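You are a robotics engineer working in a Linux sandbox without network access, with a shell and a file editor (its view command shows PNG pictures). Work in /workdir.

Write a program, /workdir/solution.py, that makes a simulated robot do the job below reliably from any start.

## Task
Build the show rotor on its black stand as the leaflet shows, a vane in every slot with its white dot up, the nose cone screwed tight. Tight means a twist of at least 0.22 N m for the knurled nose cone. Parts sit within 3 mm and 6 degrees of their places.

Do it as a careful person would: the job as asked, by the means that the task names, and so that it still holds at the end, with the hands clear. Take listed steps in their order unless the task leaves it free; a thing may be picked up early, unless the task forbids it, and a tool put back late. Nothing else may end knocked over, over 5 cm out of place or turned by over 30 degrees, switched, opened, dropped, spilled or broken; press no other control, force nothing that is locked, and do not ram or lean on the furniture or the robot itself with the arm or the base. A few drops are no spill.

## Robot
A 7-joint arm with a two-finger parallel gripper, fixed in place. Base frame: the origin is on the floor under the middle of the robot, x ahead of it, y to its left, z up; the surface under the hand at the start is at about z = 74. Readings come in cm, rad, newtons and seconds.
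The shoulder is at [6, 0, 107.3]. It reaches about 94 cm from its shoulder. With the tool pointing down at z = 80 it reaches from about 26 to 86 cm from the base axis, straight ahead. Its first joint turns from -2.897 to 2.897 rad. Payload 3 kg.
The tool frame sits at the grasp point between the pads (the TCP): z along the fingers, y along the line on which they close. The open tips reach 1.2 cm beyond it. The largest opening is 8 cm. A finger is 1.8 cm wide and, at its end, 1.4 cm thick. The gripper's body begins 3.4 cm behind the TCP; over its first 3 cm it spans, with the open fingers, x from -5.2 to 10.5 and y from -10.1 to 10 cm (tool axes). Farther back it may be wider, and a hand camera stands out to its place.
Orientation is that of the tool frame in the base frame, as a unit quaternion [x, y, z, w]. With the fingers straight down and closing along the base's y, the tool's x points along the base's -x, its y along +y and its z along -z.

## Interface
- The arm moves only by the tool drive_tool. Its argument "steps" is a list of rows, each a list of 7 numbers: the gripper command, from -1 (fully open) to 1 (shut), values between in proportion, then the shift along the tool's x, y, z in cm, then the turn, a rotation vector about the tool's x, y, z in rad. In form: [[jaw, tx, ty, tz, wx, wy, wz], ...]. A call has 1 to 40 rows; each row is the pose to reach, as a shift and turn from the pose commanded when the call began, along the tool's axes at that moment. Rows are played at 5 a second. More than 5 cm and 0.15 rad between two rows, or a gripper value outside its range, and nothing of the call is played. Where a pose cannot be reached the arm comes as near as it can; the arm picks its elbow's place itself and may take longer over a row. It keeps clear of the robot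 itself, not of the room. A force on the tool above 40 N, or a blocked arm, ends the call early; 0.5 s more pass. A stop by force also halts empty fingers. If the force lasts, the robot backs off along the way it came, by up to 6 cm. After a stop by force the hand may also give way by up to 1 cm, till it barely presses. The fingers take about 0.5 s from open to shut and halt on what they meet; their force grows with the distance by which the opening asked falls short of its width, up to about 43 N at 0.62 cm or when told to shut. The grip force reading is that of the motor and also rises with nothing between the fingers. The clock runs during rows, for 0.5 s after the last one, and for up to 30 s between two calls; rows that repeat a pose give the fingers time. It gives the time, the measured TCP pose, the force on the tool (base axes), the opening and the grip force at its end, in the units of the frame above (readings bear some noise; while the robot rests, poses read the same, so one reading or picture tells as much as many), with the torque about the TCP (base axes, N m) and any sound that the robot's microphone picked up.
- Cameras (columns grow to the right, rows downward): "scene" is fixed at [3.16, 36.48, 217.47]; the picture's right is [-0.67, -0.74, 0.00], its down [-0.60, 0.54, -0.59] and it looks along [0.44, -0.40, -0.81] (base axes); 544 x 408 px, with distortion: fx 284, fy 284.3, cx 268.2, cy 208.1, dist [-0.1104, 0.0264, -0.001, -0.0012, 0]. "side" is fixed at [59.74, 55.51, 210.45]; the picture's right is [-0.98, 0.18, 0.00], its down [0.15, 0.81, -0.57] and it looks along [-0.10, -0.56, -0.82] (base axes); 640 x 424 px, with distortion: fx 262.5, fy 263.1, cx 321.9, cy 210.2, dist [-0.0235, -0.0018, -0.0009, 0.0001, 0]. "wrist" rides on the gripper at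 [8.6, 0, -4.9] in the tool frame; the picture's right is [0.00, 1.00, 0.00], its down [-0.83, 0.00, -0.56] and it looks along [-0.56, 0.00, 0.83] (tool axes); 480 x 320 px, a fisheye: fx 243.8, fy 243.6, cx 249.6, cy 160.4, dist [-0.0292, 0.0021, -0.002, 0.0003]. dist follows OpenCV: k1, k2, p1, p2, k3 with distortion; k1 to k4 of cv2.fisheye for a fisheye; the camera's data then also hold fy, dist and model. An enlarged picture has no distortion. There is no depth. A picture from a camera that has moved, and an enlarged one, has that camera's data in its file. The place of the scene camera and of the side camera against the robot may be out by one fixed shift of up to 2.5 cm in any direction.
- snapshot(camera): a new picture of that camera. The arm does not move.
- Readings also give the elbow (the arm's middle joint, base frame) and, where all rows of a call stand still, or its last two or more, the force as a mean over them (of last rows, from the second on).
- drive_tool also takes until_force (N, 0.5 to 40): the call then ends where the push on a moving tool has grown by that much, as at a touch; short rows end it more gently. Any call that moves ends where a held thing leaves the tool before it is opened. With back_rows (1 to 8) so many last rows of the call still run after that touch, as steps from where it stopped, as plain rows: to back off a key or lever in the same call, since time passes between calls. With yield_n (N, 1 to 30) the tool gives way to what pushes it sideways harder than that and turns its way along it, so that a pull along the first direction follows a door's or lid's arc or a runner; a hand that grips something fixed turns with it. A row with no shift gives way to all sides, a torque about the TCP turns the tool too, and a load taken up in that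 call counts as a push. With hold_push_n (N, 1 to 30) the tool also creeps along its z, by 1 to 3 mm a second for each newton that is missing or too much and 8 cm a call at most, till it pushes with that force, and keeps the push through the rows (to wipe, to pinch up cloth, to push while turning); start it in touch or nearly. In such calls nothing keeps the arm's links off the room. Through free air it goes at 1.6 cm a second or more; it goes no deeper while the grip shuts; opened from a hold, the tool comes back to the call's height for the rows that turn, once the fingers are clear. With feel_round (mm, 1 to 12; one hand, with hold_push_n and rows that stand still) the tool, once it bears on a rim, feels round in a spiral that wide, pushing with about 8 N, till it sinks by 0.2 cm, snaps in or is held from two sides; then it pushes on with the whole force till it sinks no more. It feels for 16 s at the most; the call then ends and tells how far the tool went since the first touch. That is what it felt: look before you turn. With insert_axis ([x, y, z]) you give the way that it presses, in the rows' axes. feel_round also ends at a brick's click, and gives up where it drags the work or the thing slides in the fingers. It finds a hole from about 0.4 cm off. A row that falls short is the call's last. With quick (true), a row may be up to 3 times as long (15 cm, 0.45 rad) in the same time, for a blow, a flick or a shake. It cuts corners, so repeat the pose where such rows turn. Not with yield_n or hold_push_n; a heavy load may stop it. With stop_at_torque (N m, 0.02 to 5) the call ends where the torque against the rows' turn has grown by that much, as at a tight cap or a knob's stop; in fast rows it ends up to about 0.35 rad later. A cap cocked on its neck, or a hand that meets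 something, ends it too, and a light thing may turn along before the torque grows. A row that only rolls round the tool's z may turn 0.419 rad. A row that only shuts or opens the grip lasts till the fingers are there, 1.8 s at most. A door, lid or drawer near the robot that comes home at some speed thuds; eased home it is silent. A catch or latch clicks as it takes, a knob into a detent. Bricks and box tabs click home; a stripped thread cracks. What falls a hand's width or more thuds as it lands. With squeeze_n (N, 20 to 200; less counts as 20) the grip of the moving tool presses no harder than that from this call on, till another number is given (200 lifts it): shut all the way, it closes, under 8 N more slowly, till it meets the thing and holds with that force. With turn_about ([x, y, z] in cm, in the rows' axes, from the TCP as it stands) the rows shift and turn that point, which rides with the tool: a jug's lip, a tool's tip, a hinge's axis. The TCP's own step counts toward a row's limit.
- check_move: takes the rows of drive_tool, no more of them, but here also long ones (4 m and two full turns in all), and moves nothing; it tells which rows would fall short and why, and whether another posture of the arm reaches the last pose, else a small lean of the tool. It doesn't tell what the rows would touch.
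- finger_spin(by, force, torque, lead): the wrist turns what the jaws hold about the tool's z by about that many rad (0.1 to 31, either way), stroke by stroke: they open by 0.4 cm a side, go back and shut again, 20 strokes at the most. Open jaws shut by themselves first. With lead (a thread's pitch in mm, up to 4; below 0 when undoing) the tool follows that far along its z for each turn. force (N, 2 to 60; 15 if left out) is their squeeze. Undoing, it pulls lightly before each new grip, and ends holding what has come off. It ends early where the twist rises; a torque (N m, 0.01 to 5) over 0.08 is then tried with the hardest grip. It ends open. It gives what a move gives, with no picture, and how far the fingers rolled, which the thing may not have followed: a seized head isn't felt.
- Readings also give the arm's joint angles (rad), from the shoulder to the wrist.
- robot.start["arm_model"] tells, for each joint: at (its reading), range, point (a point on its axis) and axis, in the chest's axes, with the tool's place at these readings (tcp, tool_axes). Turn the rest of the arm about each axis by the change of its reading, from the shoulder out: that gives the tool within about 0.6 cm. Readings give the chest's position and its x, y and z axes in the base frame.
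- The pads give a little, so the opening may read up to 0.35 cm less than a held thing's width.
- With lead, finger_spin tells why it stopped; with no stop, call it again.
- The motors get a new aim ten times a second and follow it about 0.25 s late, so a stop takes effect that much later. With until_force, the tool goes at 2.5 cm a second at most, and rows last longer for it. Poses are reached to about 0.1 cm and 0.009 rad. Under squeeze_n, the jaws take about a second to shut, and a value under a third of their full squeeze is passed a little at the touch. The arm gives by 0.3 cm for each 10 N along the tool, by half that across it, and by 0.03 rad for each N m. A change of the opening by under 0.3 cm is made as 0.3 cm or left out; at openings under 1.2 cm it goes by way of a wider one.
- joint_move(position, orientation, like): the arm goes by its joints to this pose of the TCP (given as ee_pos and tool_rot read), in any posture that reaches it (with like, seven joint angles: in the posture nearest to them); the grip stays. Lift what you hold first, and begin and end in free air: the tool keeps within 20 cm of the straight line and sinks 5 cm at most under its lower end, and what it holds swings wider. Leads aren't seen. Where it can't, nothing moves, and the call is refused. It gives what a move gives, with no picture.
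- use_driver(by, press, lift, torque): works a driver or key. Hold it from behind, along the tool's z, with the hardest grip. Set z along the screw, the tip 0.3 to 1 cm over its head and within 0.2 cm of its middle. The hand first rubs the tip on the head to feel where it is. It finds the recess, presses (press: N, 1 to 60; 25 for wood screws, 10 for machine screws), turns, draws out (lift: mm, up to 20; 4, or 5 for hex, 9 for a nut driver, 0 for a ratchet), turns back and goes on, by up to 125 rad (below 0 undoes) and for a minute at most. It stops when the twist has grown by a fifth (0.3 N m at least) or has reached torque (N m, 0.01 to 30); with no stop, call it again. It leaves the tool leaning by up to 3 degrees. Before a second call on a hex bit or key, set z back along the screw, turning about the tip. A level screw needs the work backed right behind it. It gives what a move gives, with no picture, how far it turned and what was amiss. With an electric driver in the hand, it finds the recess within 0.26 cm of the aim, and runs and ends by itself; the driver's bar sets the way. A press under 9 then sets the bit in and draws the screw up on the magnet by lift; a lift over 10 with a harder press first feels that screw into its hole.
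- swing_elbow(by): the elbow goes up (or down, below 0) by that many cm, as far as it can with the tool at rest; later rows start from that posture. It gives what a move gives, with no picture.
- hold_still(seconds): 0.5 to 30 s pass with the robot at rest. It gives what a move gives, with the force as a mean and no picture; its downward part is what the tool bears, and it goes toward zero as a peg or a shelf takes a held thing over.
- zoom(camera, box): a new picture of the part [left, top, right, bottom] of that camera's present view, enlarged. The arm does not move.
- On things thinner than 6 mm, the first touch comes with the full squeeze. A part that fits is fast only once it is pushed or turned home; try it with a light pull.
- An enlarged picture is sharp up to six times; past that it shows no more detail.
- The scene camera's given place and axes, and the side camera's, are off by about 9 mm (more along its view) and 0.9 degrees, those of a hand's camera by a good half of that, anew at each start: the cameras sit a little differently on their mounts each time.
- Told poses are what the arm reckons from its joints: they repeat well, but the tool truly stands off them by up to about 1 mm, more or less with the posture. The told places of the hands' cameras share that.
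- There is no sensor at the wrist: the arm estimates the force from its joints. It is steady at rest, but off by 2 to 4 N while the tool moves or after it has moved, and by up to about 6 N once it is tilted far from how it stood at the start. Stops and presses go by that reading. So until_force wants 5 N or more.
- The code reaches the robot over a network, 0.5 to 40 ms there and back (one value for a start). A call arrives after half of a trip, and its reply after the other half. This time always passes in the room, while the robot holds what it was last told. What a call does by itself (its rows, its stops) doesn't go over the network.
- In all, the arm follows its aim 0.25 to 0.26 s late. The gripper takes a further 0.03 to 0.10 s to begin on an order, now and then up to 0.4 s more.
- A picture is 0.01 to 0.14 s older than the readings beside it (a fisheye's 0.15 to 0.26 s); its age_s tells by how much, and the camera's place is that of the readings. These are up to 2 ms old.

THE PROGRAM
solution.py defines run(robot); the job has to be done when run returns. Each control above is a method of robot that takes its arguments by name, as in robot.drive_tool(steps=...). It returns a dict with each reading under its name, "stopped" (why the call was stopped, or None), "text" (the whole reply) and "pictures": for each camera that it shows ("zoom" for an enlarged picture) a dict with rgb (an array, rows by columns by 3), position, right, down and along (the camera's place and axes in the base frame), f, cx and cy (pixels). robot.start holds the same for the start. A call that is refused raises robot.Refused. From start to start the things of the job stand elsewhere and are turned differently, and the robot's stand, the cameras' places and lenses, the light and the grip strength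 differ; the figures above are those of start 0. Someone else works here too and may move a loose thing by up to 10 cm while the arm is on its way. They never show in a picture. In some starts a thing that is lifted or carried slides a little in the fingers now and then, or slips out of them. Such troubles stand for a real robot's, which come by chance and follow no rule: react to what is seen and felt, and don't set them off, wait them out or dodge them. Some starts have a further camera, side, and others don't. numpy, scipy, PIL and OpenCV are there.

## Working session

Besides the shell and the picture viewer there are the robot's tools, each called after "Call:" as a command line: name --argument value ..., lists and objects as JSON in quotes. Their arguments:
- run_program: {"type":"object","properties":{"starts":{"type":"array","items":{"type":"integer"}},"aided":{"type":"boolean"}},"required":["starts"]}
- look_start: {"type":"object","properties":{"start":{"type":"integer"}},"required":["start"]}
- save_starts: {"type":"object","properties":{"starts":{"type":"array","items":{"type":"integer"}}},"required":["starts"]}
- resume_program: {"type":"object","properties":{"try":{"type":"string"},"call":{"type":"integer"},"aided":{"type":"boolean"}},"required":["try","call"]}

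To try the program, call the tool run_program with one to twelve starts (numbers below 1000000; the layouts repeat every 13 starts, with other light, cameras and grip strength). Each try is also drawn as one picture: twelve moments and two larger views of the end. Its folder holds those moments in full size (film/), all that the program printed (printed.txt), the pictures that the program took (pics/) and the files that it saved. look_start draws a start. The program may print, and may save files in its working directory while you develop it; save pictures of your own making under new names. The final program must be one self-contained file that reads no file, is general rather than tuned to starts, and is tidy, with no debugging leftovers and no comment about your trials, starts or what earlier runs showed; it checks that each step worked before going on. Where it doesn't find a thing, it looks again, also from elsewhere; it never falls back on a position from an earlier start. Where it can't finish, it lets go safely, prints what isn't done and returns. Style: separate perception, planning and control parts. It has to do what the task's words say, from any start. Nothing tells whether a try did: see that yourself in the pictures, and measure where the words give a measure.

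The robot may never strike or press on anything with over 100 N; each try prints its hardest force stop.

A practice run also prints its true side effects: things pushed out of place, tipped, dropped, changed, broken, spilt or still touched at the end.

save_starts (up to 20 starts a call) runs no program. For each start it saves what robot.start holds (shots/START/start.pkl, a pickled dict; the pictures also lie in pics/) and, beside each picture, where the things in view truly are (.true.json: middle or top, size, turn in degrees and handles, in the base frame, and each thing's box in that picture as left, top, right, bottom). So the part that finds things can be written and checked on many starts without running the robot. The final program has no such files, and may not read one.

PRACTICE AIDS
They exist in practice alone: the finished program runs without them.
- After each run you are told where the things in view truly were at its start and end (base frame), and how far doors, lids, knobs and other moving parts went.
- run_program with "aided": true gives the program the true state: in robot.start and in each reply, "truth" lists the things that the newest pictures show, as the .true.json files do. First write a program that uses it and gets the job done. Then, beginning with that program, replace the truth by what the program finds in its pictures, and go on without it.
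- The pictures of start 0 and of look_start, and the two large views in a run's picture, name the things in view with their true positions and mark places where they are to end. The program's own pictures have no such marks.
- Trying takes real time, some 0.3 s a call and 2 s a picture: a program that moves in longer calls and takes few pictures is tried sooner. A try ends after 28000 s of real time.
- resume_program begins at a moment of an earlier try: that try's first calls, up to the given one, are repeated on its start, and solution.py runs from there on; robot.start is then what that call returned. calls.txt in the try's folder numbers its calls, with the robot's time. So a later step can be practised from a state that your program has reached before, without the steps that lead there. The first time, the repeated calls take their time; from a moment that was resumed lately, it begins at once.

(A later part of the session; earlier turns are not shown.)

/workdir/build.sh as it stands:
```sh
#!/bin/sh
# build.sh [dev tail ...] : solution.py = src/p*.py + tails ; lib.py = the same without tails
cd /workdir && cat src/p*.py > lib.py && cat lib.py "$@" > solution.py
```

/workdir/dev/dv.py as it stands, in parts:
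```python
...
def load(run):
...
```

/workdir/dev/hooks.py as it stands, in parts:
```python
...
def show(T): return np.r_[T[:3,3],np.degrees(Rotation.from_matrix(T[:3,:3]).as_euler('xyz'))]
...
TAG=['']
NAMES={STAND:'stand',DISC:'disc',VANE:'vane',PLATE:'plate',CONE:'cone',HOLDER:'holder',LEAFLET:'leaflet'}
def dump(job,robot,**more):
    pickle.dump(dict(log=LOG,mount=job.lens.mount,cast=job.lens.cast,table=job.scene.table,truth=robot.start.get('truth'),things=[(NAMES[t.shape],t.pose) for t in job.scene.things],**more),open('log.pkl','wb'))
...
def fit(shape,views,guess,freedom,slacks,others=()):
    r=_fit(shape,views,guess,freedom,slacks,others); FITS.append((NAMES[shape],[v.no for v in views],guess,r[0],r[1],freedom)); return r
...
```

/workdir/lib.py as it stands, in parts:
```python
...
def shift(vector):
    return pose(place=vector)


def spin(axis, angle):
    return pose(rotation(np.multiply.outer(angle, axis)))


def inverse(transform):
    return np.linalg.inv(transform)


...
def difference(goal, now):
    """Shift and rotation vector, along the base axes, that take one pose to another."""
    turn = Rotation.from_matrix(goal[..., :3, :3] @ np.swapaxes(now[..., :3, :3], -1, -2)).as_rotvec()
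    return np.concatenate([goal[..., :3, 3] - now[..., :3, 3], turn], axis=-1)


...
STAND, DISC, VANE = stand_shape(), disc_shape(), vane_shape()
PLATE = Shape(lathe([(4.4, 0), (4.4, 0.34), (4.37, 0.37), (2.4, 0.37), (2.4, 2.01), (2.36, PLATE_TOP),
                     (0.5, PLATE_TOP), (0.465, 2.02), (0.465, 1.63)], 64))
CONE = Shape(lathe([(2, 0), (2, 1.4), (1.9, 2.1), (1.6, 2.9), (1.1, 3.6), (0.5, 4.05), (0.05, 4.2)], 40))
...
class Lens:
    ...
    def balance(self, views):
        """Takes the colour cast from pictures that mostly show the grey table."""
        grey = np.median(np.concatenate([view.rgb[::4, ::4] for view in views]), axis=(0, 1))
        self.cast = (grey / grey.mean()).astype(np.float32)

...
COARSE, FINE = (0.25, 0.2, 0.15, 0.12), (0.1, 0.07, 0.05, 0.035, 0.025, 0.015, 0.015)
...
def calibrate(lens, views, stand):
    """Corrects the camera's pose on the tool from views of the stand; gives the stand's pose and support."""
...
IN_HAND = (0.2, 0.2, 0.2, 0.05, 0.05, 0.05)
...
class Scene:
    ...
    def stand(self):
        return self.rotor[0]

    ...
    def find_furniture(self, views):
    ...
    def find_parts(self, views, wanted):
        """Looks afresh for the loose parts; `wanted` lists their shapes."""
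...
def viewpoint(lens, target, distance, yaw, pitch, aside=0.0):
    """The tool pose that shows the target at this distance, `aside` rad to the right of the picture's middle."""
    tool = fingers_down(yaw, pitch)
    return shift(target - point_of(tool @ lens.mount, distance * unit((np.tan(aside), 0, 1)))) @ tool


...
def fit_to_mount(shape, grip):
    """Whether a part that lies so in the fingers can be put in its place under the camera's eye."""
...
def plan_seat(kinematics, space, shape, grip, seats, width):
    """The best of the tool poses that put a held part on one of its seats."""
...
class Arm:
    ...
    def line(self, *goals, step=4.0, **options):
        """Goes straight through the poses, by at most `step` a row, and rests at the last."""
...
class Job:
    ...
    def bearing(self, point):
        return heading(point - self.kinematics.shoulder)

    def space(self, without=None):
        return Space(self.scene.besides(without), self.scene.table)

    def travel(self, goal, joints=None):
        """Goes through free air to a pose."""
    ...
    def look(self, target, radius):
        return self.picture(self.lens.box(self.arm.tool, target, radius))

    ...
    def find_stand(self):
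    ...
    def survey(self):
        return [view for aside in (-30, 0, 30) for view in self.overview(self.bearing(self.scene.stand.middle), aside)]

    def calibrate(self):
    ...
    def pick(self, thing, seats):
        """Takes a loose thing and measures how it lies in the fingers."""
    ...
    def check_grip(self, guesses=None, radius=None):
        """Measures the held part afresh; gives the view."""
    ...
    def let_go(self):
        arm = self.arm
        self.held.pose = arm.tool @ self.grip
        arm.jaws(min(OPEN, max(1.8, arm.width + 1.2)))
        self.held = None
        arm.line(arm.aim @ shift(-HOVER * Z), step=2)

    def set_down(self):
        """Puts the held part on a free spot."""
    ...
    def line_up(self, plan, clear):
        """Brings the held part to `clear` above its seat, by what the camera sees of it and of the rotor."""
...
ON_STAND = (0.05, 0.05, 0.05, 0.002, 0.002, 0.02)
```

```bash
cd /workdir && cat src/p5_planning.py src/p6_control.py
```

```text
# ======================================================================================================
# Planning
# ======================================================================================================

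OPEN = 8.0
STRETCHED_ELBOW = 0.55
HOVER = 7.0
DETOUR = 4.0


class Kinematics:
    """The arm's geometry from the start readings; every method works on batches of postures."""

    def __init__(self, start):
        model = start["arm_model"]
        chest = pose(np.array(start["chest axes"]).T, start["chest position"])
        self.zero = np.array(model["at"])
        self.low, self.high = np.array(model["range"]).T
        self.points = moved(chest, model["point"])
        self.axes = unit(np.array(model["axis"]) @ chest[:3, :3].T)
        self.tool = chest @ pose(np.array(model["tool_axes"]).T, model["tcp"])
        self.shoulder = self.points[0]

    def forward(self, q):
        """Tool poses, and the points and axes of the joints."""
        total = np.tile(np.eye(4), (len(q), 1, 1))
        points, axes = np.empty((2, len(q), 7, 3))
        for j in range(7):
            points[:, j] = total[:, :3, :3] @ self.points[j] + total[:, :3, 3]
            axes[:, j] = total[:, :3, :3] @ self.axes[j]
            turn = rotation(np.outer(q[:, j] - self.zero[j], self.axes[j]))
            total = total @ pose(turn, self.points[j] - turn @ self.points[j])
        return total @ self.tool, points, axes

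    def solve(self, goals, q, rounds=40, margin=0.06):
        """Postures for tool poses, starting from q, and which of them reach their pose."""
        q = np.array(np.broadcast_to(q, (len(goals), 7)))
        low, high = self.low + margin, self.high - margin
        low[3] = STRETCHED_ELBOW
        for _ in range(rounds + 1):
            q = np.clip(q, low, high)
            tool, points, axes = self.forward(q)
            turn = Rotation.from_matrix(goals[:, :3, :3] @ tool[:, :3, :3].transpose(0, 2, 1)).as_rotvec()
            error = np.hstack([(goals[:, :3, 3] - tool[:, :3, 3]) / 30, turn])
            reached = np.abs(error).max(axis=1) < 1e-3
            if reached.all():
                break
            jacobian = np.concatenate([np.cross(axes, tool[:, None, :3, 3] - points) / 30, axes], axis=2)
            free = np.ones_like(q)
            for _ in range(2):
                used = jacobian * free[..., None]
                gram = used.transpose(0, 2, 1) @ used + 1e-3 * np.eye(6)
                step = (used @ np.linalg.solve(gram, error[..., None]))[..., 0]
                free = free * ~(((q <= low) & (step < 0)) | ((q >= high) & (step > 0)))
            step /= np.maximum(1, np.abs(step).max(axis=1, keepdims=True) / 0.4)
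            q = q + step * ~reached[:, None]
        return q, reached

    def postures(self, tools):
        """Elbow-up postures for tool poses, and how awkward each is (infinite where out of reach)."""
        bearing = heading(tools[:, :3, 3] - self.shoulder)
        middle = (self.low[6] + self.high[6]) / 2
        q = np.tile([0, 0, 0, 1.8, 0, 1.2, 0], (len(tools), 1))
        q[:, 0], q[:, 6] = bearing, (heading(tools[:, :3, 0]) - bearing - middle) % (2 * np.pi) - np.pi + middle
        q, reached = self.solve(tools, q, margin=0.12)
        room = np.minimum(q - self.low, self.high - q).min(axis=1)
        cost = 0.3 * np.abs(q[:, 2]) + 2 * np.maximum(0, 0.3 - room) + 2 * np.maximum(0, 0.9 - q[:, 3])
        return q, np.where(reached & (np.abs(q[:, 2]) < 1.5) & (np.abs(q[:, 4]) < 1.7), cost, np.inf)


class Space:
    """The room that the hand has among some things, above the table."""

    def __init__(self, things, table):
        self.table = table
        self.points = np.vstack([moved(thing.pose, thing.shape.surface(0.8 if thing.shape is LEAFLET else 0.25))
                                 for thing in things] + [np.zeros((1, 3))]).astype(np.float32)
        self.tall = cKDTree(np.vstack([self.points[self.points[:, 2] > table + 11], np.zeros(3)]))

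    def room(self, tools, boxes, most=2.0):
        """The least distance, up to `most`, between things or table and boxes that ride with the tool."""
        centres, halves = boxes.mean(axis=1), (boxes[:, 1] - boxes[:, 0]) / 2
        least = most
        for tool in tools:
            places, spans = moved(tool, centres), halves @ np.abs(tool[:3, :3]).T
            least = min(least, 2.5 * (np.min(places[:, 2] - spans[:, 2]) - self.table))
            near = self.points[self.points[:, 2] > np.min(places[:, 2] - spans[:, 2]) - most]
            near = near[np.all(np.abs(near[:, :2] - tool[:2, 3]) < 30, axis=1)]
            for centre, half, place, span in zip(centres, halves, places, spans):
                close = near[np.all(np.abs(near - place) < span + most, axis=1)]
                if len(close):
                    least = min(least, (np.abs((close - place) @ tool[:3, :3]) - half).max(axis=1).min())
        return least

    def forearm_clear(self, points):
        """Whether the forearm stays off the tall things, for the joints' points of some postures."""
        return self.tall.query(np.linspace(points[:, 3], points[:, 5], 6))[0].min() > 8


def padded_hand(width, load=None):
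    """The hand's boxes, those of its body with a margin, and one round the points of what it holds."""
    boxes = hand_boxes(width)
    boxes[2 * len(FINGER_BOXES):] += [[-0.25], [0.25]]
    return boxes if load is None else np.concatenate([boxes, [[load.min(axis=0), load.max(axis=0)]]])


def viewpoint(lens, target, distance, yaw, pitch, aside=0.0):
    """The tool pose that shows the target at this distance, `aside` rad to the right of the picture's middle."""
    tool = fingers_down(yaw, pitch)
    return shift(target - point_of(tool @ lens.mount, distance * unit((np.tan(aside), 0, 1)))) @ tool


def plan_route(kinematics, space, joints, goal, goal_joints, boxes):
    """A way through free air: a pose to rise to, then postures to swing through, the last above the goal."""
    start = kinematics.forward(joints[None])[0][0]
    needed = min(1.5, space.room([start, goal], boxes) - 0.1)
    for height in space.table + np.array([0, 13, 17, 23, 32, 42]):
        ends = np.array([shift(Z * max(0, height - end[2, 3])) @ end for end in (start, goal)])
        (first, last), reached = kinematics.solve(ends, np.array([joints, goal_joints]))
        tools, points, _ = kinematics.forward(np.linspace(first, last, 4 + int(8 * np.abs(last - first).max())))
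        straight = np.concatenate([between(start, ends[0], [0.3, 0.6]), between(goal, ends[1], [0.3, 0.6])])
        if (reached.all() and space.forearm_clear(points) and space.room(tools, boxes) >= needed
                and space.room(straight, boxes) >= min(needed, 0.3)):
            legs = 1 + int(np.abs(last - first)[:2].max() / 1.2)
            return ends[0], np.linspace(first, last, legs + 1)[1:], ends[1]
    return None


@dataclass
class Plan:
    """A pose for the tool with the arm's posture there, the jaws' opening, and what it costs."""
    tool: np.ndarray
    joints: np.ndarray
    width: float
    cost: float


def cheapest(kinematics, tools, costs, assess):
    """The best plan among reachable tool poses. `assess(index, joints)` gives a plan with the further cost of
    one of them, or None; it is only asked about those that can still win."""
    best = None
    for chunk in np.array_split(np.argsort(costs, kind="stable"), 1 + len(costs) // 60):
        if best and costs[chunk[0]] >= best.cost:
            break
        postures, awkward = kinematics.postures(tools[chunk])
        for k in np.argsort(costs[chunk] + awkward):
            cost = costs[chunk[k]] + awkward[k]
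            plan = assess(chunk[k], postures[k]) if cost < (best.cost if best else np.inf) else None
            if plan:
                plan.cost += cost
                best = plan if not best or plan.cost < best.cost else best
    return best


def tightness(room):
    """The cost of working with little room round the hand."""
    return np.interp(room, [0.12, 0.25, 0.5], [5, 1, 0]) if room > 0.12 else np.inf


def tip_drop(tools):
    """How far the fingertips reach below the tool's point when they are nearly shut."""
    return np.abs(tools[..., 2, :3]) @ (0.9, 1.6, 1.2)


def hub_grasps(thing, table):
    """Tool poses that take a round part across its hub, and their costs."""
    yaw, pitch = spread(np.radians(np.arange(0, 360, 15)), np.radians([0, 12, -12, 24, 35, 45]))
    tools = fingers_down(yaw, pitch)
    above = {DISC: DISC_TOP, PLATE: 0.37, CONE: 0}[thing.shape] + 0.25 + tip_drop(tools)
    tools[:, :3, 3] = moved(thing.pose, np.outer(above, Z))
    return tools, 4 * np.abs(pitch), np.zeros(len(tools), bool)


def vane_grasps(vane, table):
    """Tool poses that take a vane by its blade, by its platform or lengthwise, their costs, and which of them
    are on the blade."""
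    lean = lean_of(vane.pose)
    lying = 0.8 < lean < np.pi - 0.8
    rows = [(side, along, skew) for side in (np.pi, 0) for along in ((0.9,) if lying else (2.75, 4.0, 1.42))
            for skew in np.radians([0, 15, -15, 30, -30])]
    rows += [(side, VANE_LENGTH / 2, skew) for side in (np.pi / 2, -np.pi / 2) for skew in np.radians([0, 12, -12])]
    row, pitch, roll, raised = spread(np.arange(len(rows)), np.radians([12, 0, 24, 36, 48, -12, -24]),
                                      np.radians([0, 15, -15]), [0, 0.45])
    side, along, skew = np.array(rows)[row].T
    tools = fingers_down(heading(vane.pose[:3, 0]) + side + skew, pitch) @ spin(X, roll)
    places = moved(vane.pose, np.outer(along, X) + Z * VANE_HEIGHT / 2)
    places[:, 2] = np.maximum(table, places[:, 2] - 1.2) + 0.25 + raised + tip_drop(tools)
    tools[:, :3, 3] = places
    lengthwise, on_blade = along == VANE_LENGTH / 2, (along == 2.75) | (along == 4.0)
    costs = 3 * np.abs(skew) * (1 + lengthwise) + 4 * np.abs(roll) + 2 * raised + 0.6 * (along == 4.0)
    if lean < 0.8:
        direct = on_blade & (side == np.pi) & (pitch >= 0) & (pitch < 0.5)
        return tools, costs + np.abs(pitch - 0.2) + DETOUR * ~direct + 0.5 * lengthwise, on_blade
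    towards_dot = -tools[:, :3, 2] @ vane.pose[:3, 2] > 0.6 if lying else True
    turns_up = lengthwise & (pitch > 0.8) & towards_dot
    return tools, costs + DETOUR + (DETOUR + np.abs(pitch)) * ~turns_up, on_blade


def pinch(tool, thing, on_blade):
    """The tool centred on what lies between its fingers, and the width of that."""
    points = moved(inverse(tool), thing.cloud)
    if on_blade:
        along = tool[:3, :3].T @ thing.pose[:3, 0]
        root = points[(thing.shape.cloud[:, 0] < 1.61) & (points[:, 2] < 1.4), 0]
        slid = along * max(0, 1.12 + np.max(root * np.sign(along[0]), initial=-9)) / abs(along[0])
        tool, points = tool @ shift(slid), points - slid
    across = points[(np.abs(points[:, 0]) < 1.0) & (points[:, 2] < 1.3), 1]
    if len(across) < 10:
        return tool, np.inf
    return tool @ shift(Y * (across.max() + across.min()) / 2), np.ptp(across)


def squared(shape, grip):
    """The pose in the tool frame that a part takes when the pads press it flat."""
    if shape is not VANE:
        return grip
    axis = grip[:3, np.abs(grip[1, :3]).argmax()]
    turn = np.cross(axis * np.sign(axis[1]), Y)
    return pose(rotation(unit(turn) * np.arcsin(np.linalg.norm(turn)))) @ grip


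def fit_to_mount(shape, grip):
    """Whether a part that lies so in the fingers can be put in its place under the camera's eye."""
    tool = inverse(grip)
    pitch, roll = np.arcsin(tool[2, :2])
    if tool[2, 2] > -0.8 or pitch < -0.15:
        return False
    if shape is VANE:
        return tool[0, 0] < -0.8 and abs(roll) < 0.25 and 2.4 < tool[0, 3] < 4.8
    return shape is not CONE or (tool[2, 2] < -0.998 and np.linalg.norm(grip[:2, 3]) < 0.2)


def plan_seat(kinematics, space, shape, grip, seats, width):
    """The best of the tool poses that put a held part on one of its seats."""
    tools, boxes = seats @ inverse(grip), padded_hand(width + 1.0)
    inward = heading(kinematics.shoulder - seats[0, :3, 3])

    def assess(k, joints):
        cost = tightness(space.room([tools[k], shift(2 * Z) @ tools[k]], boxes, 0.5))
        return Plan(tools[k], joints, width, cost) if np.isfinite(cost) else None

    return cheapest(kinematics, tools, 0.1 * (1 - np.cos(heading(tools[:, :3, 0]) - inward)), assess)


def plan_grasp(kinematics, space, thing, seats=None):
    """The best way to take a thing; one that lets it go straight to one of the seats costs less than DETOUR."""
    tools, costs, on_blade = (vane_grasps if thing.shape is VANE else hub_grasps)(thing, space.table)
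    itself, inward = Space([thing], -np.inf), heading(kinematics.shoulder - thing.middle)

    def assess(k, joints):
        tool, span = pinch(tools[k], thing, on_blade[k])
        way = tool @ shift(np.outer([0, -1.5, -3.5, -HOVER], Z))
        options = []
        for width in np.clip([span + 1.3, span + 0.7], 1.5, OPEN) if span < OPEN - 0.6 else ():
            if itself.room(way[:1], hand_boxes(width), 0.1) > 0.08:
                options.append((tightness(space.room(way, padded_hand(width), 0.5)) + 0.3 * len(options), width))
        cost, width = min(options, default=(np.inf, 0))
        if np.isinf(cost):
            return None
        postures, reached = kinematics.solve(way[[0, -1]], joints)
        if not reached.all() or not space.forearm_clear(kinematics.forward(postures)[1]):
            return None
        grip = squared(thing.shape, inverse(tool) @ thing.pose)
        if seats is not None and costs[k] < DETOUR and not (
                fit_to_mount(thing.shape, grip) and plan_seat(kinematics, space, thing.shape, grip, seats, span)):
            cost += DETOUR
        return Plan(tool, postures[1], width, cost)

    return cheapest(kinematics, tools, costs + 0.1 * (1 - np.cos(heading(tools[:, :3, 0]) - inward)), assess)


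def free_spot(kinematics, scene, space):
    """A clear place on the table beside the stand, in easy reach."""
    spots = Ground(scene.on_table(scene.stand.middle), 27, 1.5).points.reshape(-1, 3)
    from_stand, from_arm = (np.linalg.norm((spots - at)[:, :2], axis=1) for at in (scene.stand.middle, kinematics.shoulder))
    clear = np.minimum(cKDTree(space.points[:, :2]).query(spots[:, :2])[0], from_stand - 11)
    merit = np.minimum(clear, 10) - 0.1 * from_stand - 0.5 * np.maximum(0, np.abs(from_arm - 48) - 10)
    return spots[np.where(from_stand < 27, merit, -np.inf).argmax()]


def plan_rest(kinematics, space, shape, grip, spot, width):
    """The best tool pose that sets a held part down at the spot, upright if the grip allows."""
    rolls = [0, 90, -90, 180] if shape is VANE else [0]
    yaw, roll, tilt = spread(np.radians(np.arange(0, 360, 20)), np.radians(rolls), np.radians([0, 7, -7, 14, -14, 21, -21]))
    poses = resting(shape, shift(spot) @ spin(Z, yaw) @ spin(X, roll + tilt) @ shift(-shape.middle), space.table)
    tools, boxes = poses @ inverse(grip), padded_hand(min(width + 1.2, OPEN))
    away = heading(spot - kinematics.shoulder)
    costs = 4 * np.abs(roll) + 8 * np.abs(tilt) + 0.3 * (1 - np.cos(yaw - away)) * (shape is VANE)
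    keep = tools[:, 2, 2] < -0.55
    tools, costs = tools[keep], costs[keep]

    def assess(k, joints):
        for drop in (0, 0.2, 0.4):
            tool = shift(drop * Z) @ tools[k]
            if space.room([tool, tool @ shift(-HOVER * Z)], boxes, 0.5) > 0.15:
                return Plan(tool, joints, width, 2 * drop)
        return None

    return cheapest(kinematics, tools, costs, assess) if keep.any() else None


# ======================================================================================================
# Control
# ======================================================================================================


class Arm:
    """The robot's calls in terms of poses. `tool` is the pose as read, `aim` the pose as commanded."""

    def __init__(self, robot):
        self.robot = robot
        self.jaw = -1.0
        self._read(robot.start)
        self.aim = self.tool

    def _read(self, reply):
        self.reply = reply
        self.tool = pose(Rotation.from_quat(reply["tool_rot"]).as_matrix(), reply["ee_pos"])
        self.joints = np.array(reply["joint angles"])
        self.width = reply["width"]
        self.force = np.array(reply["force"])

    def _settle(self, goal):
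        """Whether the last call ended at its goal; if not, the aim is taken from the readings."""
        distance, angle = apart(goal, self.tool)
        arrived = not self.reply["stopped"] and distance < 0.35 and angle < 0.03
        self.aim = goal if arrived else self.tool
        return arrived

    def _rows(self, goals, step):
        rows, last = [], np.zeros(6)
        for goal in goals:
            twist = difference(inverse(self.aim) @ goal, np.eye(4))
            change = twist - last
            count = int(max(np.linalg.norm(change[:3]) / step, np.linalg.norm(change[3:]) / min(0.14, step / 8))) + 1
            rows += [[self.jaw, *(last + change * k / count).tolist()] for k in range(1, count + 1)]
            last = twist
        return rows

    def line(self, *goals, step=4.0, **options):
        """Goes straight through the poses, by at most `step` a row, and rests at the last."""
        rows = self._rows(goals, step)
        while len(rows) > 38:
            step *= 1.2
            rows = self._rows(goals, step)
        self._read(self.robot.drive_tool(steps=rows + rows[-1:], **options))
        return self._settle(goals[-1])

    def can_follow(self, *goals):
        steps = [[self.jaw, *difference(inverse(self.aim) @ goal, np.eye(4)).tolist()] for goal in goals]
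        return "would fall short" not in self.robot.check_move(steps=steps)

    def swing(self, goal, joints):
        """Goes by the joints to a pose, in the posture nearest to the given one."""
        try:
            self._read(self.robot.joint_move(position=goal[:3, 3].tolist(), like=joints.tolist(),
                                             orientation=Rotation.from_matrix(goal[:3, :3]).as_quat().tolist()))
        except self.robot.Refused:
            return False
        return self._settle(goal)

    def jaws(self, width, **options):
        self.jaw = float(np.clip(1 - 2 * width / OPEN, -1, 1))
        self._read(self.robot.drive_tool(steps=[[self.jaw, 0, 0, 0, 0, 0, 0]] * 3, **options))

    def enlarge(self, box):
        return self.robot.zoom(camera="wrist", box=box)["pictures"]["zoom"]
```

```bash
cd /workdir && cat src/p7_job.py dev/hooks.py dev/tail_e1.py dev/dv.py dev/pv.py
```

```text
# ======================================================================================================
# The job
# ======================================================================================================


class Setback(Exception):
    """A step did not go as planned."""


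class Job:
    def __init__(self, robot):
        self.arm, self.kinematics = Arm(robot), Kinematics(robot.start)
        self.lens, self.scene = Lens(robot.start["pictures"]["wrist"]), Scene()
        self.held, self.grip = None, None

    def bearing(self, point):
        return heading(point - self.kinematics.shoulder)

    def space(self, without=None):
        return Space(self.scene.besides(without), self.scene.table)

    def travel(self, goal, joints=None):
        """Goes through free air to a pose."""
        if joints is None:
            (joints,), (cost,) = self.kinematics.postures(goal[None])
            if np.isinf(cost):
                raise Setback("a pose is out of reach")
        load = moved(self.grip, self.held.shape.cloud) if self.held else None
        boxes = padded_hand(self.arm.width, load)
        route = plan_route(self.kinematics, self.space(self.held), self.arm.joints, goal, joints, boxes)
        if route is None:
            raise Setback("no free way")
        raised, postures, above = route
        if raised[2, 3] > self.arm.aim[2, 3] + 0.5:
            self.arm.line(raised)
        stops = [*self.kinematics.forward(postures)[0][:-1], above]
        if not (all(self.arm.swing(stop, q) for stop, q in zip(stops, postures)) and self.arm.line(goal)):
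            raise Setback(f"the arm did not arrive ({self.arm.reply['stopped']})")

    def picture(self, box):
        return View(self.arm.enlarge(box), self.lens, self.arm.tool[:3, 3], self.arm.width)

    def look(self, target, radius):
        return self.picture(self.lens.box(self.arm.tool, target, radius))

    def overview(self, bearing, aside, out=44, height=46, pitch=-0.05):
        """Wide pictures from high above."""
        place = self.scene.on_table(self.kinematics.shoulder) + out * level(bearing) + aside * level(bearing + np.pi / 2)
        self.travel(shift(place + height * Z) @ fingers_down(bearing + np.pi, pitch))
        lefts = [(aside < 0) * 105 + 90] if aside else [50, 235]
        return [self.picture([left, 0, left + 215, 215]) for left in lefts]

    def find_stand(self):
        ahead = self.bearing(self.arm.tool[:3, 3])
        for bearing in ahead + np.array([0, 0.9, -0.9, 1.7, -1.7]):
            views = self.overview(bearing, 0)
            stand, support = self.scene.find_round(STAND, views, self.kinematics.shoulder + 55 * level(bearing), 50)
            if support > 0.4:
                self.scene.rotor = [stand]
                return
        raise Setback("the stand was not found")

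    def survey(self):
        return [view for aside in (-30, 0, 30) for view in self.overview(self.bearing(self.scene.stand.middle), aside)]

    def calibrate(self):
        stand, views = self.scene.stand, []
        target, inward = point_of(stand.pose, 4 * Z), self.bearing(stand.middle) + np.pi
        for turn, pitch, distance, aside in [(0, 0.0, 26, 0.45), (0, 0.5, 22, -0.45), (-1.5, 0.5, 30, 0.4),
                                             (-1.5, 0.1, 22, -0.1), (1.3, 0.4, 22, 0.1), (1.3, 0.0, 28, -0.4)]:
            self.travel(viewpoint(self.lens, target, distance, inward + turn, pitch, aside))
            views.append(self.look(target, 7))
        starts = [fit(STAND, views[:1], scan(STAND, views[:1], stand.pose @ spin(Z, yaw), 2, 0.3), ANYHOW, COARSE + FINE)
                  for yaw in np.radians(np.arange(0, 180, 30))]
        stand.pose, support = calibrate(self.lens, views, max(starts, key=lambda result: result[1])[0])
        self.scene.table = stand.pose[2, 3]
        return support

    def seats(self, shape):
        """The poses in which a part of this shape is mounted next."""
        if shape is DISC:
            return self.scene.stand.pose @ shift(FLANGE_TOP * Z) @ spin(Z, np.array([0, np.pi]))
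        disc = self.scene.rotor[1].pose
        if shape is VANE:
            slot = len(self.scene.rotor) - 2
            return disc[None] @ spin(Z, 2 * np.pi * slot / SLOTS) @ shift((SLOT_RADIUS + 0.045, 0, SLOT_FLOOR))
        height = SLOT_FLOOR + VANE_HEIGHT + PLATE_TOP * (shape is CONE)
        return disc @ shift(height * Z) @ spin(Z, np.radians(np.arange(0, 360, 15)))

    def pick(self, thing, seats):
        """Takes a loose thing and measures how it lies in the fingers."""
        arm, space = self.arm, self.space(thing)
        plan = plan_grasp(self.kinematics, space, thing, seats)
        for _ in range(3):
            if plan is None:
                raise Setback("there is no way to take a part")
            arm.jaws(plan.width)
            self.travel(plan.tool @ shift(-HOVER * Z), plan.joints)
            if not self.scene.inspect(thing, self.look(thing.middle, thing.shape.radius + 0.8)):
                raise Setback("a part is not where it was")
            before, plan = plan, plan_grasp(self.kinematics, space, thing, seats)
            if plan and apart(plan.tool, before.tool)[1] < 0.45 and np.abs(plan.joints - before.joints).max() < 0.7:
                break
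        else:
            raise Setback("a part's pose is unclear")
        if abs(plan.width - arm.width) > 0.3:
            arm.jaws(plan.width)
        arm.line(plan.tool @ shift(-HOVER * Z), plan.tool @ shift(-3 * Z))
        if not arm.line(plan.tool, step=0.6, until_force=9):
            arm.line(plan.tool @ shift(-HOVER * Z))
            raise Setback("the fingers met something")
        arm.jaws(0)
        grip = inverse(arm.tool) @ thing.pose
        arm.line(shift(HOVER * Z) @ arm.aim, step=2)
        self.held, self.grip = thing, squared(thing.shape, grip)
        self.check_grip([self.grip, grip])

    def check_grip(self, guesses=None, radius=None):
        """Measures the held part afresh; gives the view."""
        shape = self.held.shape
        view = self.look(point_of(self.arm.tool @ self.grip, shape.middle), radius or shape.radius + 0.5)
        self.held.pose = view.tool @ self.grip
        found = measure_held(shape, view, view.tool @ np.array(guesses or [self.grip]), self.scene.near(self.held, 6))
        if found is None or self.arm.width < 0.1:
            raise Setback("the part is not in the fingers")
        self.held.pose, self.grip = found, inverse(view.tool) @ found
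        return view

    def let_go(self):
        arm = self.arm
        self.held.pose = arm.tool @ self.grip
        arm.jaws(min(OPEN, max(1.8, arm.width + 1.2)))
        self.held = None
        arm.line(arm.aim @ shift(-HOVER * Z), step=2)

    def set_down(self):
        """Puts the held part on a free spot."""
        thing, space = self.held, self.space(self.held)
        spot = free_spot(self.kinematics, self.scene, space)
        plan = plan_rest(self.kinematics, space, thing.shape, self.grip, spot, self.arm.width)
        if plan is None:
            raise Setback("there is no way to set a part down")
        self.travel(shift(4 * Z) @ plan.tool, plan.joints)
        self.arm.line(shift(0.02 * Z) @ plan.tool, step=0.5, until_force=7)
        self.let_go()

    def line_up(self, plan, clear):
        """Brings the held part to `clear` above its seat, by what the camera sees of it and of the rotor."""
        arm, thing, rotor = self.arm, self.held, self.scene.rotor
        base = rotor[0 if thing.shape is DISC else 1]
        seat, seen = inverse(base.pose) @ plan.tool @ self.grip, base.pose
        self.travel(shift((clear + 3) * Z) @ plan.tool, plan.joints)
        goal = shift(clear * Z) @ plan.tool
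        for _ in range(4):
            arm.line(goal, step=1.5)
            view = self.check_grip(radius=5.0)
            others = [other for other in rotor if other is not base] + [thing]
            seen, support = fit(base.shape, [view], seen, ON_STAND, FINE, others)
            wanted = shift(clear * Z) @ seen @ seat
            goal = wanted @ inverse(thing.pose) @ arm.aim
            distance, angle = apart(wanted, thing.pose)
            if distance < 0.12 and angle < 0.03:
                return goal
        raise Setback("a part does not line up")


ON_STAND = (0.05, 0.05, 0.05, 0.002, 0.002, 0.02)


import pickle, time
np.set_printoptions(precision=3,suppress=True,linewidth=170)
LOG=[]
def show(T): return np.r_[T[:3,3],np.degrees(Rotation.from_matrix(T[:3,:3]).as_euler('xyz'))]
_vi=View.__init__
def _view(self,picture,lens,place,width):
    _vi(self,picture,lens,place,width); self.no=len(LOG); LOG.append(dict(pic=picture,place=np.array(place),width=width,tag=TAG[0]))
View.__init__=_view
TAG=['']
NAMES={STAND:'stand',DISC:'disc',VANE:'vane',PLATE:'plate',CONE:'cone',HOLDER:'holder',LEAFLET:'leaflet'}
def dump(job,robot,**more):
    pickle.dump(dict(log=LOG,mount=job.lens.mount,cast=job.lens.cast,table=job.scene.table,truth=robot.start.get('truth'),things=[(NAMES[t.shape],t.pose) for t in job.scene.things],**more),open('log.pkl','wb'))
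import traceback
def _wrap(cls,name,fmt):
    f=getattr(cls,name)
    def g(self,*a,**k):
        r=f(self,*a,**k); m=fmt(self,r,a,k)
        if m: print(m)
        return r
    setattr(cls,name,g)
_fit=fit; FITS=[]
def fit(shape,views,guess,freedom,slacks,others=()):
    r=_fit(shape,views,guess,freedom,slacks,others); FITS.append((NAMES[shape],[v.no for v in views],guess,r[0],r[1],freedom)); return r
def last(name,n=1): return ' '.join('%.2f'%f[4] for f in FITS if f[0]==name and f[1]==[len(LOG)-1])
_wrap(Scene,'inspect',lambda s,r,a,k:f' #{a[1].no} inspect {NAMES[a[0].shape]} {r} {show(a[0].pose).round(2)} sup {last(NAMES[a[0].shape])}')
_wrap(Job,'check_grip',lambda s,r,a,k:f' #{r.no} tool-in-part {show(inverse(s.grip)@spin(X,np.pi)).round(2)} w {s.arm.width} sup {last(NAMES[s.held.shape])}')
_wrap(Arm,'line',lambda s,r,a,k:(not r or k.get('until_force') or k.get('hold_push_n')) and f'  line {r} {s.reply["stopped"]} off {difference(s.tool,a[-1]).round(3)} F {s.force} T {s.reply["torque"]}')
def run(robot):
    j=Job(robot); sc=j.scene; arm=j.arm
    try:
        TAG[0]='first'; j.find_stand(); TAG[0]='survey'; V=j.survey(); j.lens.balance(V)
        sc.find_furniture(V); TAG[0]='cal'; sup=j.calibrate(); print('cal %.2f'%sup,show(sc.stand.pose))
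        sc.find_furniture(V); sc.find_parts(V,[DISC,PLATE,CONE]+[VANE]*10); print(''.join(NAMES[t.shape][0] for t in sc.things))
        for shape in [DISC,VANE,VANE,VANE]:
            TAG[0]=NAMES[shape]
            th=min([t for t in sc.loose if t.shape is shape],key=lambda t:np.linalg.norm(t.middle-sc.stand.middle))
            seats=j.seats(shape); j.pick(th,seats)
            if not fit_to_mount(shape,j.grip):
                print('detour'); j.set_down(); j.pick(th,seats)
            plan=plan_seat(j.kinematics,j.space(th),shape,j.grip,seats,arm.width)
            clear={DISC:6.0,VANE:2.15}[shape]
            goal=j.line_up(plan,clear); print(' base',show(FITS[-1][3]),FITS[-1][4],'corr',difference(goal,arm.aim))
            arm.line(goal,shift(-(clear+0.1)*Z)@goal,step=0.4,until_force=10)
            j.check_grip(radius=5); print(' part',show(th.pose),'rel seat',show(inverse(plan.tool@j.grip)@th.pose) if 0 else '', show(inverse(sc.rotor[0].pose)@th.pose))
            j.let_go(); v=j.look(sc.stand.middle+2*Z,7)
            th.pose,sup=fit(shape,[v],th.pose,IN_HAND,COARSE+FINE,sc.rotor); sc.loose.remove(th); sc.rotor.append(th)
            if shape is VANE:
                d,s2=fit(DISC,[v],sc.rotor[1].pose,ON_STAND,FINE,[t for t in sc.rotor if t.shape is not DISC]); print(' after',show(inverse(d@spin(Z,np.pi/5*(len(sc.rotor)-3)))@th.pose),sup,s2)
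            else: print(' after',show(inverse(sc.stand.pose)@th.pose),sup)
    except Setback: traceback.print_exc(limit=-2,file=__import__('sys').stdout)
    finally: dump(j,robot,fits=FITS)
import sys,os,time,pickle; os.environ['OMP_NUM_THREADS']='1'; os.environ['OPENBLAS_NUM_THREADS']='1'
sys.path.insert(0,'/workdir')
from lib import *
import lib
np.set_printoptions(precision=3,suppress=True,linewidth=170)
def overlay(view,items,size=640,slack=0.02,others=()):
    o=cv2.resize(view.rgb[...,::-1],None,fx=2,fy=2,interpolation=cv2.INTER_CUBIC)
    for shape,T in items:
        s=Sighting(shape,T,view,slack,others)
        for (u,v),w in zip(s.pixels,s.weights): cv2.circle(o,(int((u*2+.5)*8),int((v*2+.5)*8)),9,(0,255,0) if w>0.5 else (0,0,255),-1,cv2.LINE_AA,3)
    return cv2.resize(o,(size,size),interpolation=cv2.INTER_AREA)
def sheet(ims,cols=3,name='/workdir/v.png'):
    ims=list(ims); ims+=[np.zeros_like(ims[0])]*(-len(ims)%cols)
    cv2.imwrite(name,np.vstack([np.hstack(ims[i:i+cols]) for i in range(0,len(ims),cols)]))
def show(T): return np.r_[T[:3,3],np.degrees(Rotation.from_matrix(T[:3,:3]).as_euler('xyz'))]
def wrist(): return pickle.load(open('/workdir/shots/0/start.pkl','rb'))['pictures']['wrist']
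SH=dict(stand=STAND,disc=DISC,vane=VANE,plate=PLATE,cone=CONE,holder=HOLDER,leaflet=LEAFLET); NAMES={v:k for k,v in SH.items()}
def load(run):
    import glob
    D=pickle.load(open(glob.glob(f'/workdir/runs/{run}*/log.pkl')[0],'rb')); lens=Lens(wrist()); lens.mount=D['mount']; lens.cast=D['cast']
    D['lens']=lens
    class L:
        def __getitem__(s,i):
            l=D['log'][i]; v=View(l['pic'],lens,l['place'],l['width']); v.tag=l['tag']; v.no=i; return v
        def tagged(s,*t): return [s[i] for i,l in enumerate(D['log']) if l['tag'] in t]
        def __len__(s): return len(D['log'])
    return D,L()
"""pv.py RUN no... : pictures with the best fits drawn"""
from dv import *
D,L=load(sys.argv[1]); ims=[]; nos=sys.argv[2:]
for n in nos:
    raw=n.endswith('r'); n=int(n.rstrip('r')); v=L[n]; best={}
    for f in D.get('fits',[]):
        if f[1]==[v.no%len(L)] and f[4]>best.get(f[0],(0,))[0]: best[f[0]]=(f[4],f[3])
    o=overlay(v,[] if raw else [(SH[k],b[1]) for k,b in best.items()],size=560 if len(nos)<=6 else 440)
    cv2.putText(o,f'{v.no} '+' '.join(f'{k} {b[0]:.2f}' for k,b in best.items()),(5,18),0,.55,(0,255,255),2); ims.append(o)
sheet(ims,min(len(ims),3 if len(nos)<=6 else 4))
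```

```bash
cd /workdir && ls runs start0 start0/pics dev; cat runs/009*/printed.txt | head -50; tail -30 runs/009*/calls.txt; python3 -c "
import json;print(json.dumps(json.load(open('shots/5/pics/000_scene.true.json')))[:3000])" ; ls shots/5 shots/5/pics
```

```text
dev:
base.py
cal0.npy
dv.py
geo.py
hooks.py
kin.py
meas.py
mont.py
pv.py
t1.py
t10.py
t11.py
t12.py
t13.py
t14.py
t2.py
t3.py
t4.py
t5.py
t6.py
t7.py
t8.py
t9.py
tail_collect.py
tail_e1.py
tail_survey.py
vanepar.pkl

runs:
002_start0
003_start0
004_start0
005_start0
006_start13
007_start1
007_start10
007_start11
007_start12
007_start2
007_start3
007_start4
007_start5
007_start6
007_start7
007_start8
007_start9
008_start5
009_start5

start0:
pics

start0/pics:
000_scene.json
000_scene.png
000_side.json
000_side.png
000_wrist.json
000_wrist.png
cal 0.82 [57.488 16.06  73.982  0.026 -0.075 90.333]
svvvvvvvvvvpdclhh
 #12 inspect disc True [35.72 22.98 74.01  0.03 -0.06 83.32] sup 0.81 0.81 0.82 0.84 0.81 0.81
  line True None off [ 0.02  -0.011  0.004 -0.002 -0.001  0.   ] F [ 0.5 -0.1  1.3] T [0.02, 0.03, 0.08]
 #13 tool-in-part [ -0.     0.02   3.56   0.13  -0.03 141.87] w 3.76 sup 0.82
 #14 tool-in-part [ -0.01   0.02   3.56   0.1   -0.09 141.91] w 3.76 sup 0.81
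 base [57.488 16.059 73.964  0.04  -0.08  90.778] 0.7664334727691909 corr [-0.016  0.021  0.001 -0.003 -0.005  0.006]
  line True None off [ 0.043 -0.008  0.12   0.003  0.001  0.003] F [-0.2 -1.8 -0.4] T [0.19, 0.12, 0.03]
 #15 tool-in-part [ -0.     0.02   3.55   0.17  -0.07 141.93] w 3.76 sup 0.84
 part [57.522 16.071 79.006 -0.061 -0.121 90.805] rel seat  [ 0.017 -0.032  5.024 -0.086 -0.046  0.472]
 after [0.032 0.001 4.945 0.056 0.022 0.519] 0.8593106406470598
 #17 inspect vane True [  68.04   16.41   74.      0.86    1.11 -124.02] sup 0.70
  line True None off [-0.043 -0.     0.006  0.005 -0.001  0.002] F [ 1.3 -1.   0.4] T [0.08, -0.09, -0.11]
 #18 tool-in-part [  3.19  -0.07   1.74   0.38 -23.86 -89.54] w 6.36 sup 0.76
detour
Traceback (most recent call last):
  File "solution.py", line 1336, in set_down
    self.travel(shift(4 * Z) @ plan.tool, plan.joints)
    ~~~~~~~~~~~^^^^^^^^^^^^^^^^^^^^^^^^^^^^^^^^^^^^^^^
  File "solution.py", line 1231, in travel
    raise Setback(f"the arm did not arrive ({self.arm.reply['stopped']})")
<run_path>.Setback: the arm did not arrive (the held thing left the tool; the commanded pose is now the measured one)
32 34.9 s zoom
33 51.3 s drive_tool
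34 53.7 s joint_move
35 54.6 s drive_tool
36 54.6 s zoom
37 57.0 s drive_tool
38 59.0 s drive_tool
39 60.3 s drive_tool
40 61.8 s drive_tool
41 61.8 s zoom
42 64.5 s joint_move
43 66.1 s drive_tool
44 67.3 s drive_tool
45 67.3 s zoom
46 71.9 s drive_tool
47 71.9 s zoom
48 73.7 s drive_tool
49 75.2 s drive_tool
50 75.2 s zoom
51 96.6 s drive_tool
52 99.2 s joint_move
53 100.1 s drive_tool
54 100.1 s zoom
55 118.5 s drive_tool
56 120.4 s drive_tool
57 121.8 s drive_tool
58 123.3 s drive_tool
59 123.3 s zoom
60 125.0 s drive_tool
61 127.3 s joint_move
{"time_s": 0.0, "things": [{"name": "slotted rotor disc", "centre": [35.7, 22.9, 76.1], "size": [8.9, 8.9, 4.3], "yaw": -97.0, "tilt": 0, "foot_top_z": [74.0, 78.3], "box": [246, 289, 262, 305]}, {"name": "locking plate", "centre": [48.1, -1.0, 75.0], "size": [8.6, 8.6, 2.1], "yaw": 118.0, "tilt": 0, "foot_top_z": [74.0, 76.1], "box": [260, 253, 273, 263]}, {"name": "rotor vane", "centre": [72.1, 24.9, 75.2], "size": [6.4, 2.0, 2.4], "yaw": 12.0, "tilt": 1, "foot_top_z": [73.9, 76.4]}, {"name": "rotor vane", "centre": [58.1, 50.4, 75.2], "size": [6.4, 2.0, 2.4], "yaw": 0.0, "tilt": 1, "foot_top_z": [73.9, 76.4]}, {"name": "rotor vane", "centre": [73.8, 10.7, 75.2], "size": [6.4, 2.0, 2.4], "yaw": 99.0, "tilt": 1, "foot_top_z": [73.9, 76.4]}, {"name": "rotor vane", "centre": [44.9, 11.4, 75.2], "size": [6.4, 2.0, 2.4], "yaw": -180.0, "tilt": 1, "foot_top_z": [73.9, 76.4]}, {"name": "rotor vane", "centre": [59.1, 60.8, 75.2], "size": [6.4, 2.0, 2.4], "yaw": 35.0, "tilt": 1, "foot_top_z": [73.9, 76.4], "box": [173, 315, 185, 321]}, {"name": "rotor vane", "centre": [63.3, -20.8, 75.2], "size": [6.4, 2.0, 2.4], "yaw": -166.0, "tilt": 1, "foot_top_z": [73.9, 76.4]}, {"name": "rotor vane", "centre": [57.6, -12.4, 75.2], "size": [6.4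, 2.0, 2.4], "yaw": 0.0, "tilt": 1, "foot_top_z": [73.9, 76.4]}, {"name": "rotor vane", "centre": [74.7, -2.6, 75.2], "size": [6.4, 2.0, 2.4], "yaw": -100.0, "tilt": 1, "foot_top_z": [73.9, 76.4]}, {"name": "rotor vane", "centre": [66.2, 13.7, 75.2], "size": [6.4, 2.0, 2.4], "yaw": -124.0, "tilt": 1, "foot_top_z": [73.9, 76.4]}, {"name": "rotor vane", "centre": [72.0, -19.6, 75.2], "size": [6.4, 2.0, 2.4], "yaw": -34.0, "tilt": 1, "foot_top_z": [73.9, 76.4]}, {"name": "knurled nose cone", "centre": [46.1, -11.6, 76.1], "size": [4.0, 4.0, 4.2], "yaw": -172.0, "tilt": 0, "foot_top_z": [74.0, 78.2]}, {"name": "vane holder", "centre": [67.4, -4.0, 74.7], "size": [18.4, 7.8, 1.4], "yaw": -90.0, "tilt": 0, "foot_top_z": [74.0, 75.4], "box": [234, 222, 262, 247]}]}
shots/5:
pics
start.pkl

shots/5/pics:
000_scene.json
000_scene.png
000_scene.true.json
000_side.json
000_side.png
000_side.true.json
000_wrist.json
000_wrist.png
000_wrist.true.json
```

View /workdir/start0/pics/000_scene.png

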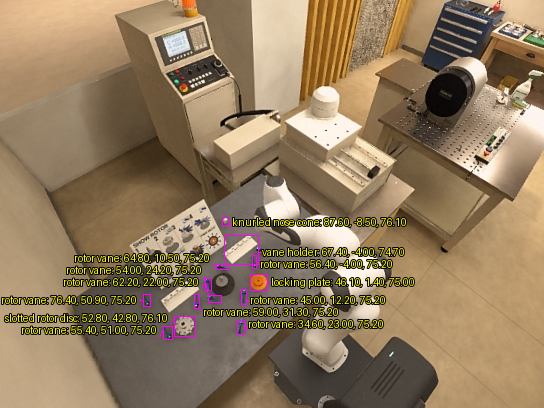

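```bash
cd /workdir && cat > dev/tail_e2.py <<'EOF'
def run(robot):
    j=Job(robot); sc=j.scene; arm=j.arm
    try:
        TAG[0]='first'; j.find_stand(); TAG[0]='survey'; V=j.survey(); j.lens.balance(V)
        sc.find_furniture(V); TAG[0]='cal'; sup=j.calibrate(); print('cal %.2f'%sup,show(sc.stand.pose))
        sc.find_furniture(V); sc.find_parts(V,[DISC,PLATE,CONE]+[VANE]*10); print(''.join(NAMES[t.shape][0] for t in sc.things))
        TAG[0]='conelook'
        for shape in (CONE,PLATE):
          c=[t for t in sc.loose if t.shape is shape][0]; inward=j.bearing(c.middle)+np.pi
          for turn,pitch,dist in [(0,0.0,18),(0.8,-0.3,18),(-0.8,0.5,15),(-1.2,-0.2,18)]:
            try: j.travel(viewpoint(j.lens,c.middle,dist,inward+turn,pitch,0.0)@shift(X*1.5)); j.look(c.middle,shape.radius+0.5)
            except Setback as e: print(e)
        for shape in [DISC,VANE,VANE,VANE,VANE]:
            TAG[0]=NAMES[shape]
            seats=j.seats(shape)
            cands=[t for t in sc.loose if t.shape is shape and (shape is not VANE or np.linalg.norm(t.middle-sc.stand.middle)>17)]
            th=min(cands,key=lambda t:np.linalg.norm(t.middle-sc.stand.middle))
            j.pick(th,seats)
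            if not fit_to_mount(shape,j.grip):
                print('detour'); j.set_down(); j.pick(th,seats)
            plan=plan_seat(j.kinematics,j.space(th),shape,j.grip,seats,arm.width)
            clear={DISC:6.0,VANE:2.15}[shape]
            goal=j.line_up(plan,clear); print(' base',show(FITS[-1][3]),FITS[-1][4],'corr',difference(goal,arm.aim))
            arm.line(goal,shift(-(clear+0.1)*Z)@goal,step=0.4,until_force=10)
            j.check_grip(radius=5); print(' part',show(inverse(sc.rotor[0].pose)@th.pose))
            j.let_go(); v=j.look(sc.stand.middle+2*Z,7)
            th.pose,sup=fit(shape,[v],th.pose,IN_HAND,COARSE+FINE,sc.rotor); sc.loose.remove(th); sc.rotor.append(th)
            if shape is VANE:
                d,s2=fit(DISC,[v],sc.rotor[1].pose,ON_STAND,FINE,[t for t in sc.rotor if t.shape is not DISC]); print(' after',show(inverse(d@spin(Z,np.pi/5*(len(sc.rotor)-3)))@th.pose),sup,s2)
            else: print(' after',show(inverse(sc.stand.pose)@th.pose),sup)
    except Setback: traceback.print_exc(limit=-2,file=__import__('sys').stdout)
    finally: dump(j,robot,fits=FITS)
EOF
./build.sh dev/hooks.py dev/tail_e2.py
```

```text
(no output)
```

Call:
run_program --starts '[0]'

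```text
start 0: the program crashed; ended at 186 s after 114 calls; force stops 0; side effects: br vane4 is still touched; picture: runs/010_start0/film.png
truly, at the start (base frame, cm): slotted rotor disc middle [52.8, 42.8, 76.1], turned 79.0 degrees; locking plate middle [46.1, 1.4, 75.0], turned 176.0 degrees; rotor vane middle [55.4, 51.0, 75.2], turned -1.0 degrees; rotor vane middle [76.4, 50.9, 75.2], turned -6.0 degrees; rotor vane middle [62.2, 22.0, 75.2], turned 161.0 degrees; rotor vane middle [59.0, 31.3, 75.2], turned -36.0 degrees; rotor vane middle [34.6, 23.0, 75.2], turned 130.0 degrees; rotor vane middle [54.0, 24.2, 75.2], turned -154.0 degrees; rotor vane middle [64.8, 10.5, 75.2], turned -146.0 degrees; rotor vane middle [58.3, -12.1, 75.2], turned -147.0 degrees; rotor vane middle [56.4, -4.0, 75.2], turned -26.0 degrees; rotor vane middle [45.0, 12.2, 75.2], turned 133.0 degrees; knurled nose cone middle [87.6, -8.5, 76.1], turned 46.0 degrees; vane holder middle [67.4, -4.0, 74.7], turned -90.0 degrees
truly, at the end (base frame, cm): slotted rotor disc middle [57.5, 16.0, 81.1], turned 90.0 degrees; locking plate middle [46.1, 1.4, 75.0], turned 176.0 degrees; rotor vane middle [55.4, 51.0, 75.2], turned -1.0 degrees; rotor vane middle [76.4, 50.9, 75.2], turned -6.0 degrees; rotor vane middle [62.2, 22.0, 75.2], turned 161.0 degrees; rotor vane middle [59.0, 31.3, 75.2], turned -36.0 degrees; rotor vane middle [42.5, 30.9, 82.1], turned 40.0 degrees; rotor vane middle [54.0, 24.2, 75.2], turned -154.0 degrees; rotor vane middle [64.8, 10.5, 75.2], turned -146.0 degrees; rotor vane middle [57.5, 22.6, 80.3], turned 90.0 degrees; rotor vane middle [45.0, 12.2, 75.2], turned 133.0 degrees; knurled nose cone middle [87.6, -8.5, 76.1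], turned 46.0 degrees; vane holder middle [67.4, 36.0, 74.7], turned -90.0 degrees; vane holder middle [67.4, -4.0, 74.7], turned -90.0 degrees
[  0.03  -0.03   3.54   0.13  -0.23 145.51] w 3.76 sup 0.78
 base [57.506 16.036 73.988 -0.042  0.042 90.292] 0.7225434876361074 corr [-0.008  0.     0.038  0.001  0.002  0.002]
  line True None off [ 0.02   0.015  0.084  0.    -0.002 -0.001] F [1.  0.5 2. ] T [-0.08, 0.22, 0.19]
 #22 tool-in-part [  0.03  -0.03   3.54   0.17  -0.23 145.43] w 3.76 sup 0.79
 part [ 0.017 -0.016  5.022 -0.085 -0.062  0.209]
 after [ 0.015 -0.008  5.021 -0.027  0.008  0.244] 0.8023880012199452
 #24 inspect vane True [ 53.45  -2.57  74.03   0.48   1.22 -25.69] sup 0.75
  line True None off [ 0.021  0.025 -0.005 -0.003  0.001 -0.001] F [-0.3  0.9  0.8] T [-0.17, 0.05, 0.13]
 #25 tool-in-part [   2.97   -0.03    1.59   -5.55  -10.12 -179.83] w 0.42 sup 0.71
 #26 tool-in-part [  2.94  -0.05   1.63  -5.76  -9.62 179.93] w 0.42 sup 0.78
 base [57.522 16.049 79.003 -0.139  0.067 90.339] 0.8507123296076717 corr [ 0.014 -0.032  0.069  0.01   0.002 -0.003]
  line True None off [-0.017  0.048  0.058 -0.001 -0.002  0.001] F [0.6 2.4 2.1] T [-0.15, 0.13, 0.11]
 #27 tool-in-part [  3.01  -0.06   1.59  -6.04  -8.95 179.63] w 0.42 sup 0.72
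 part [ 3.313 -0.011  5.377 -0.491  0.604  0.809]
 after [ 3.214  0.026  0.562  1.235  5.655 -0.192] 0.7196683323161325 0.7786704571942165
 #29 inspect vane True [ 36.64  20.5   74.03   0.24   1.34 130.48] sup 0.82
  line True None off [-0.043  0.021  0.028 -0.003 -0.003  0.001] F [0.9 1.1 1. ] T [-0.04, 0.15, 0.14]
 #30 tool-in-part [  1.44   0.01   1.64  -1.35 -13.24   0.49] w 1.94 sup 0.77
detour
  line True None off [-0.056  0.013  0.019  0.003 -0.    -0.003] F [0.7 0.3 1.3] T [-0.01, 0.22, 0.04]
 #31 inspect vane True [40.05 28.91 74.1   0.47  1.72 39.53] sup 0.71
  line True None off [ 0.054  0.041  0.063  0.001 -0.001 -0.003] F [0.1 1.7 1.9] T [-0.3, 0.12, 0.12]
 #32 tool-in-part [  1.41  -0.01   1.76   0.38 -10.6  179.79] w 1.94 sup 0.75
Traceback (most recent call last):
  File "solution.py", line 1412, in run
    goal=j.line_up(plan,clear); print(' base',show(FITS[-1][3]),FITS[-1][4],'corr',difference(goal,arm.aim))
  File "solution.py", line 1344, in line_up
    seat, seen = inverse(base.pose) @ plan.tool @ self.grip, base.pose
                                      ^^^^^^^^^
AttributeError: 'NoneType' object has no attribute 'tool'
```

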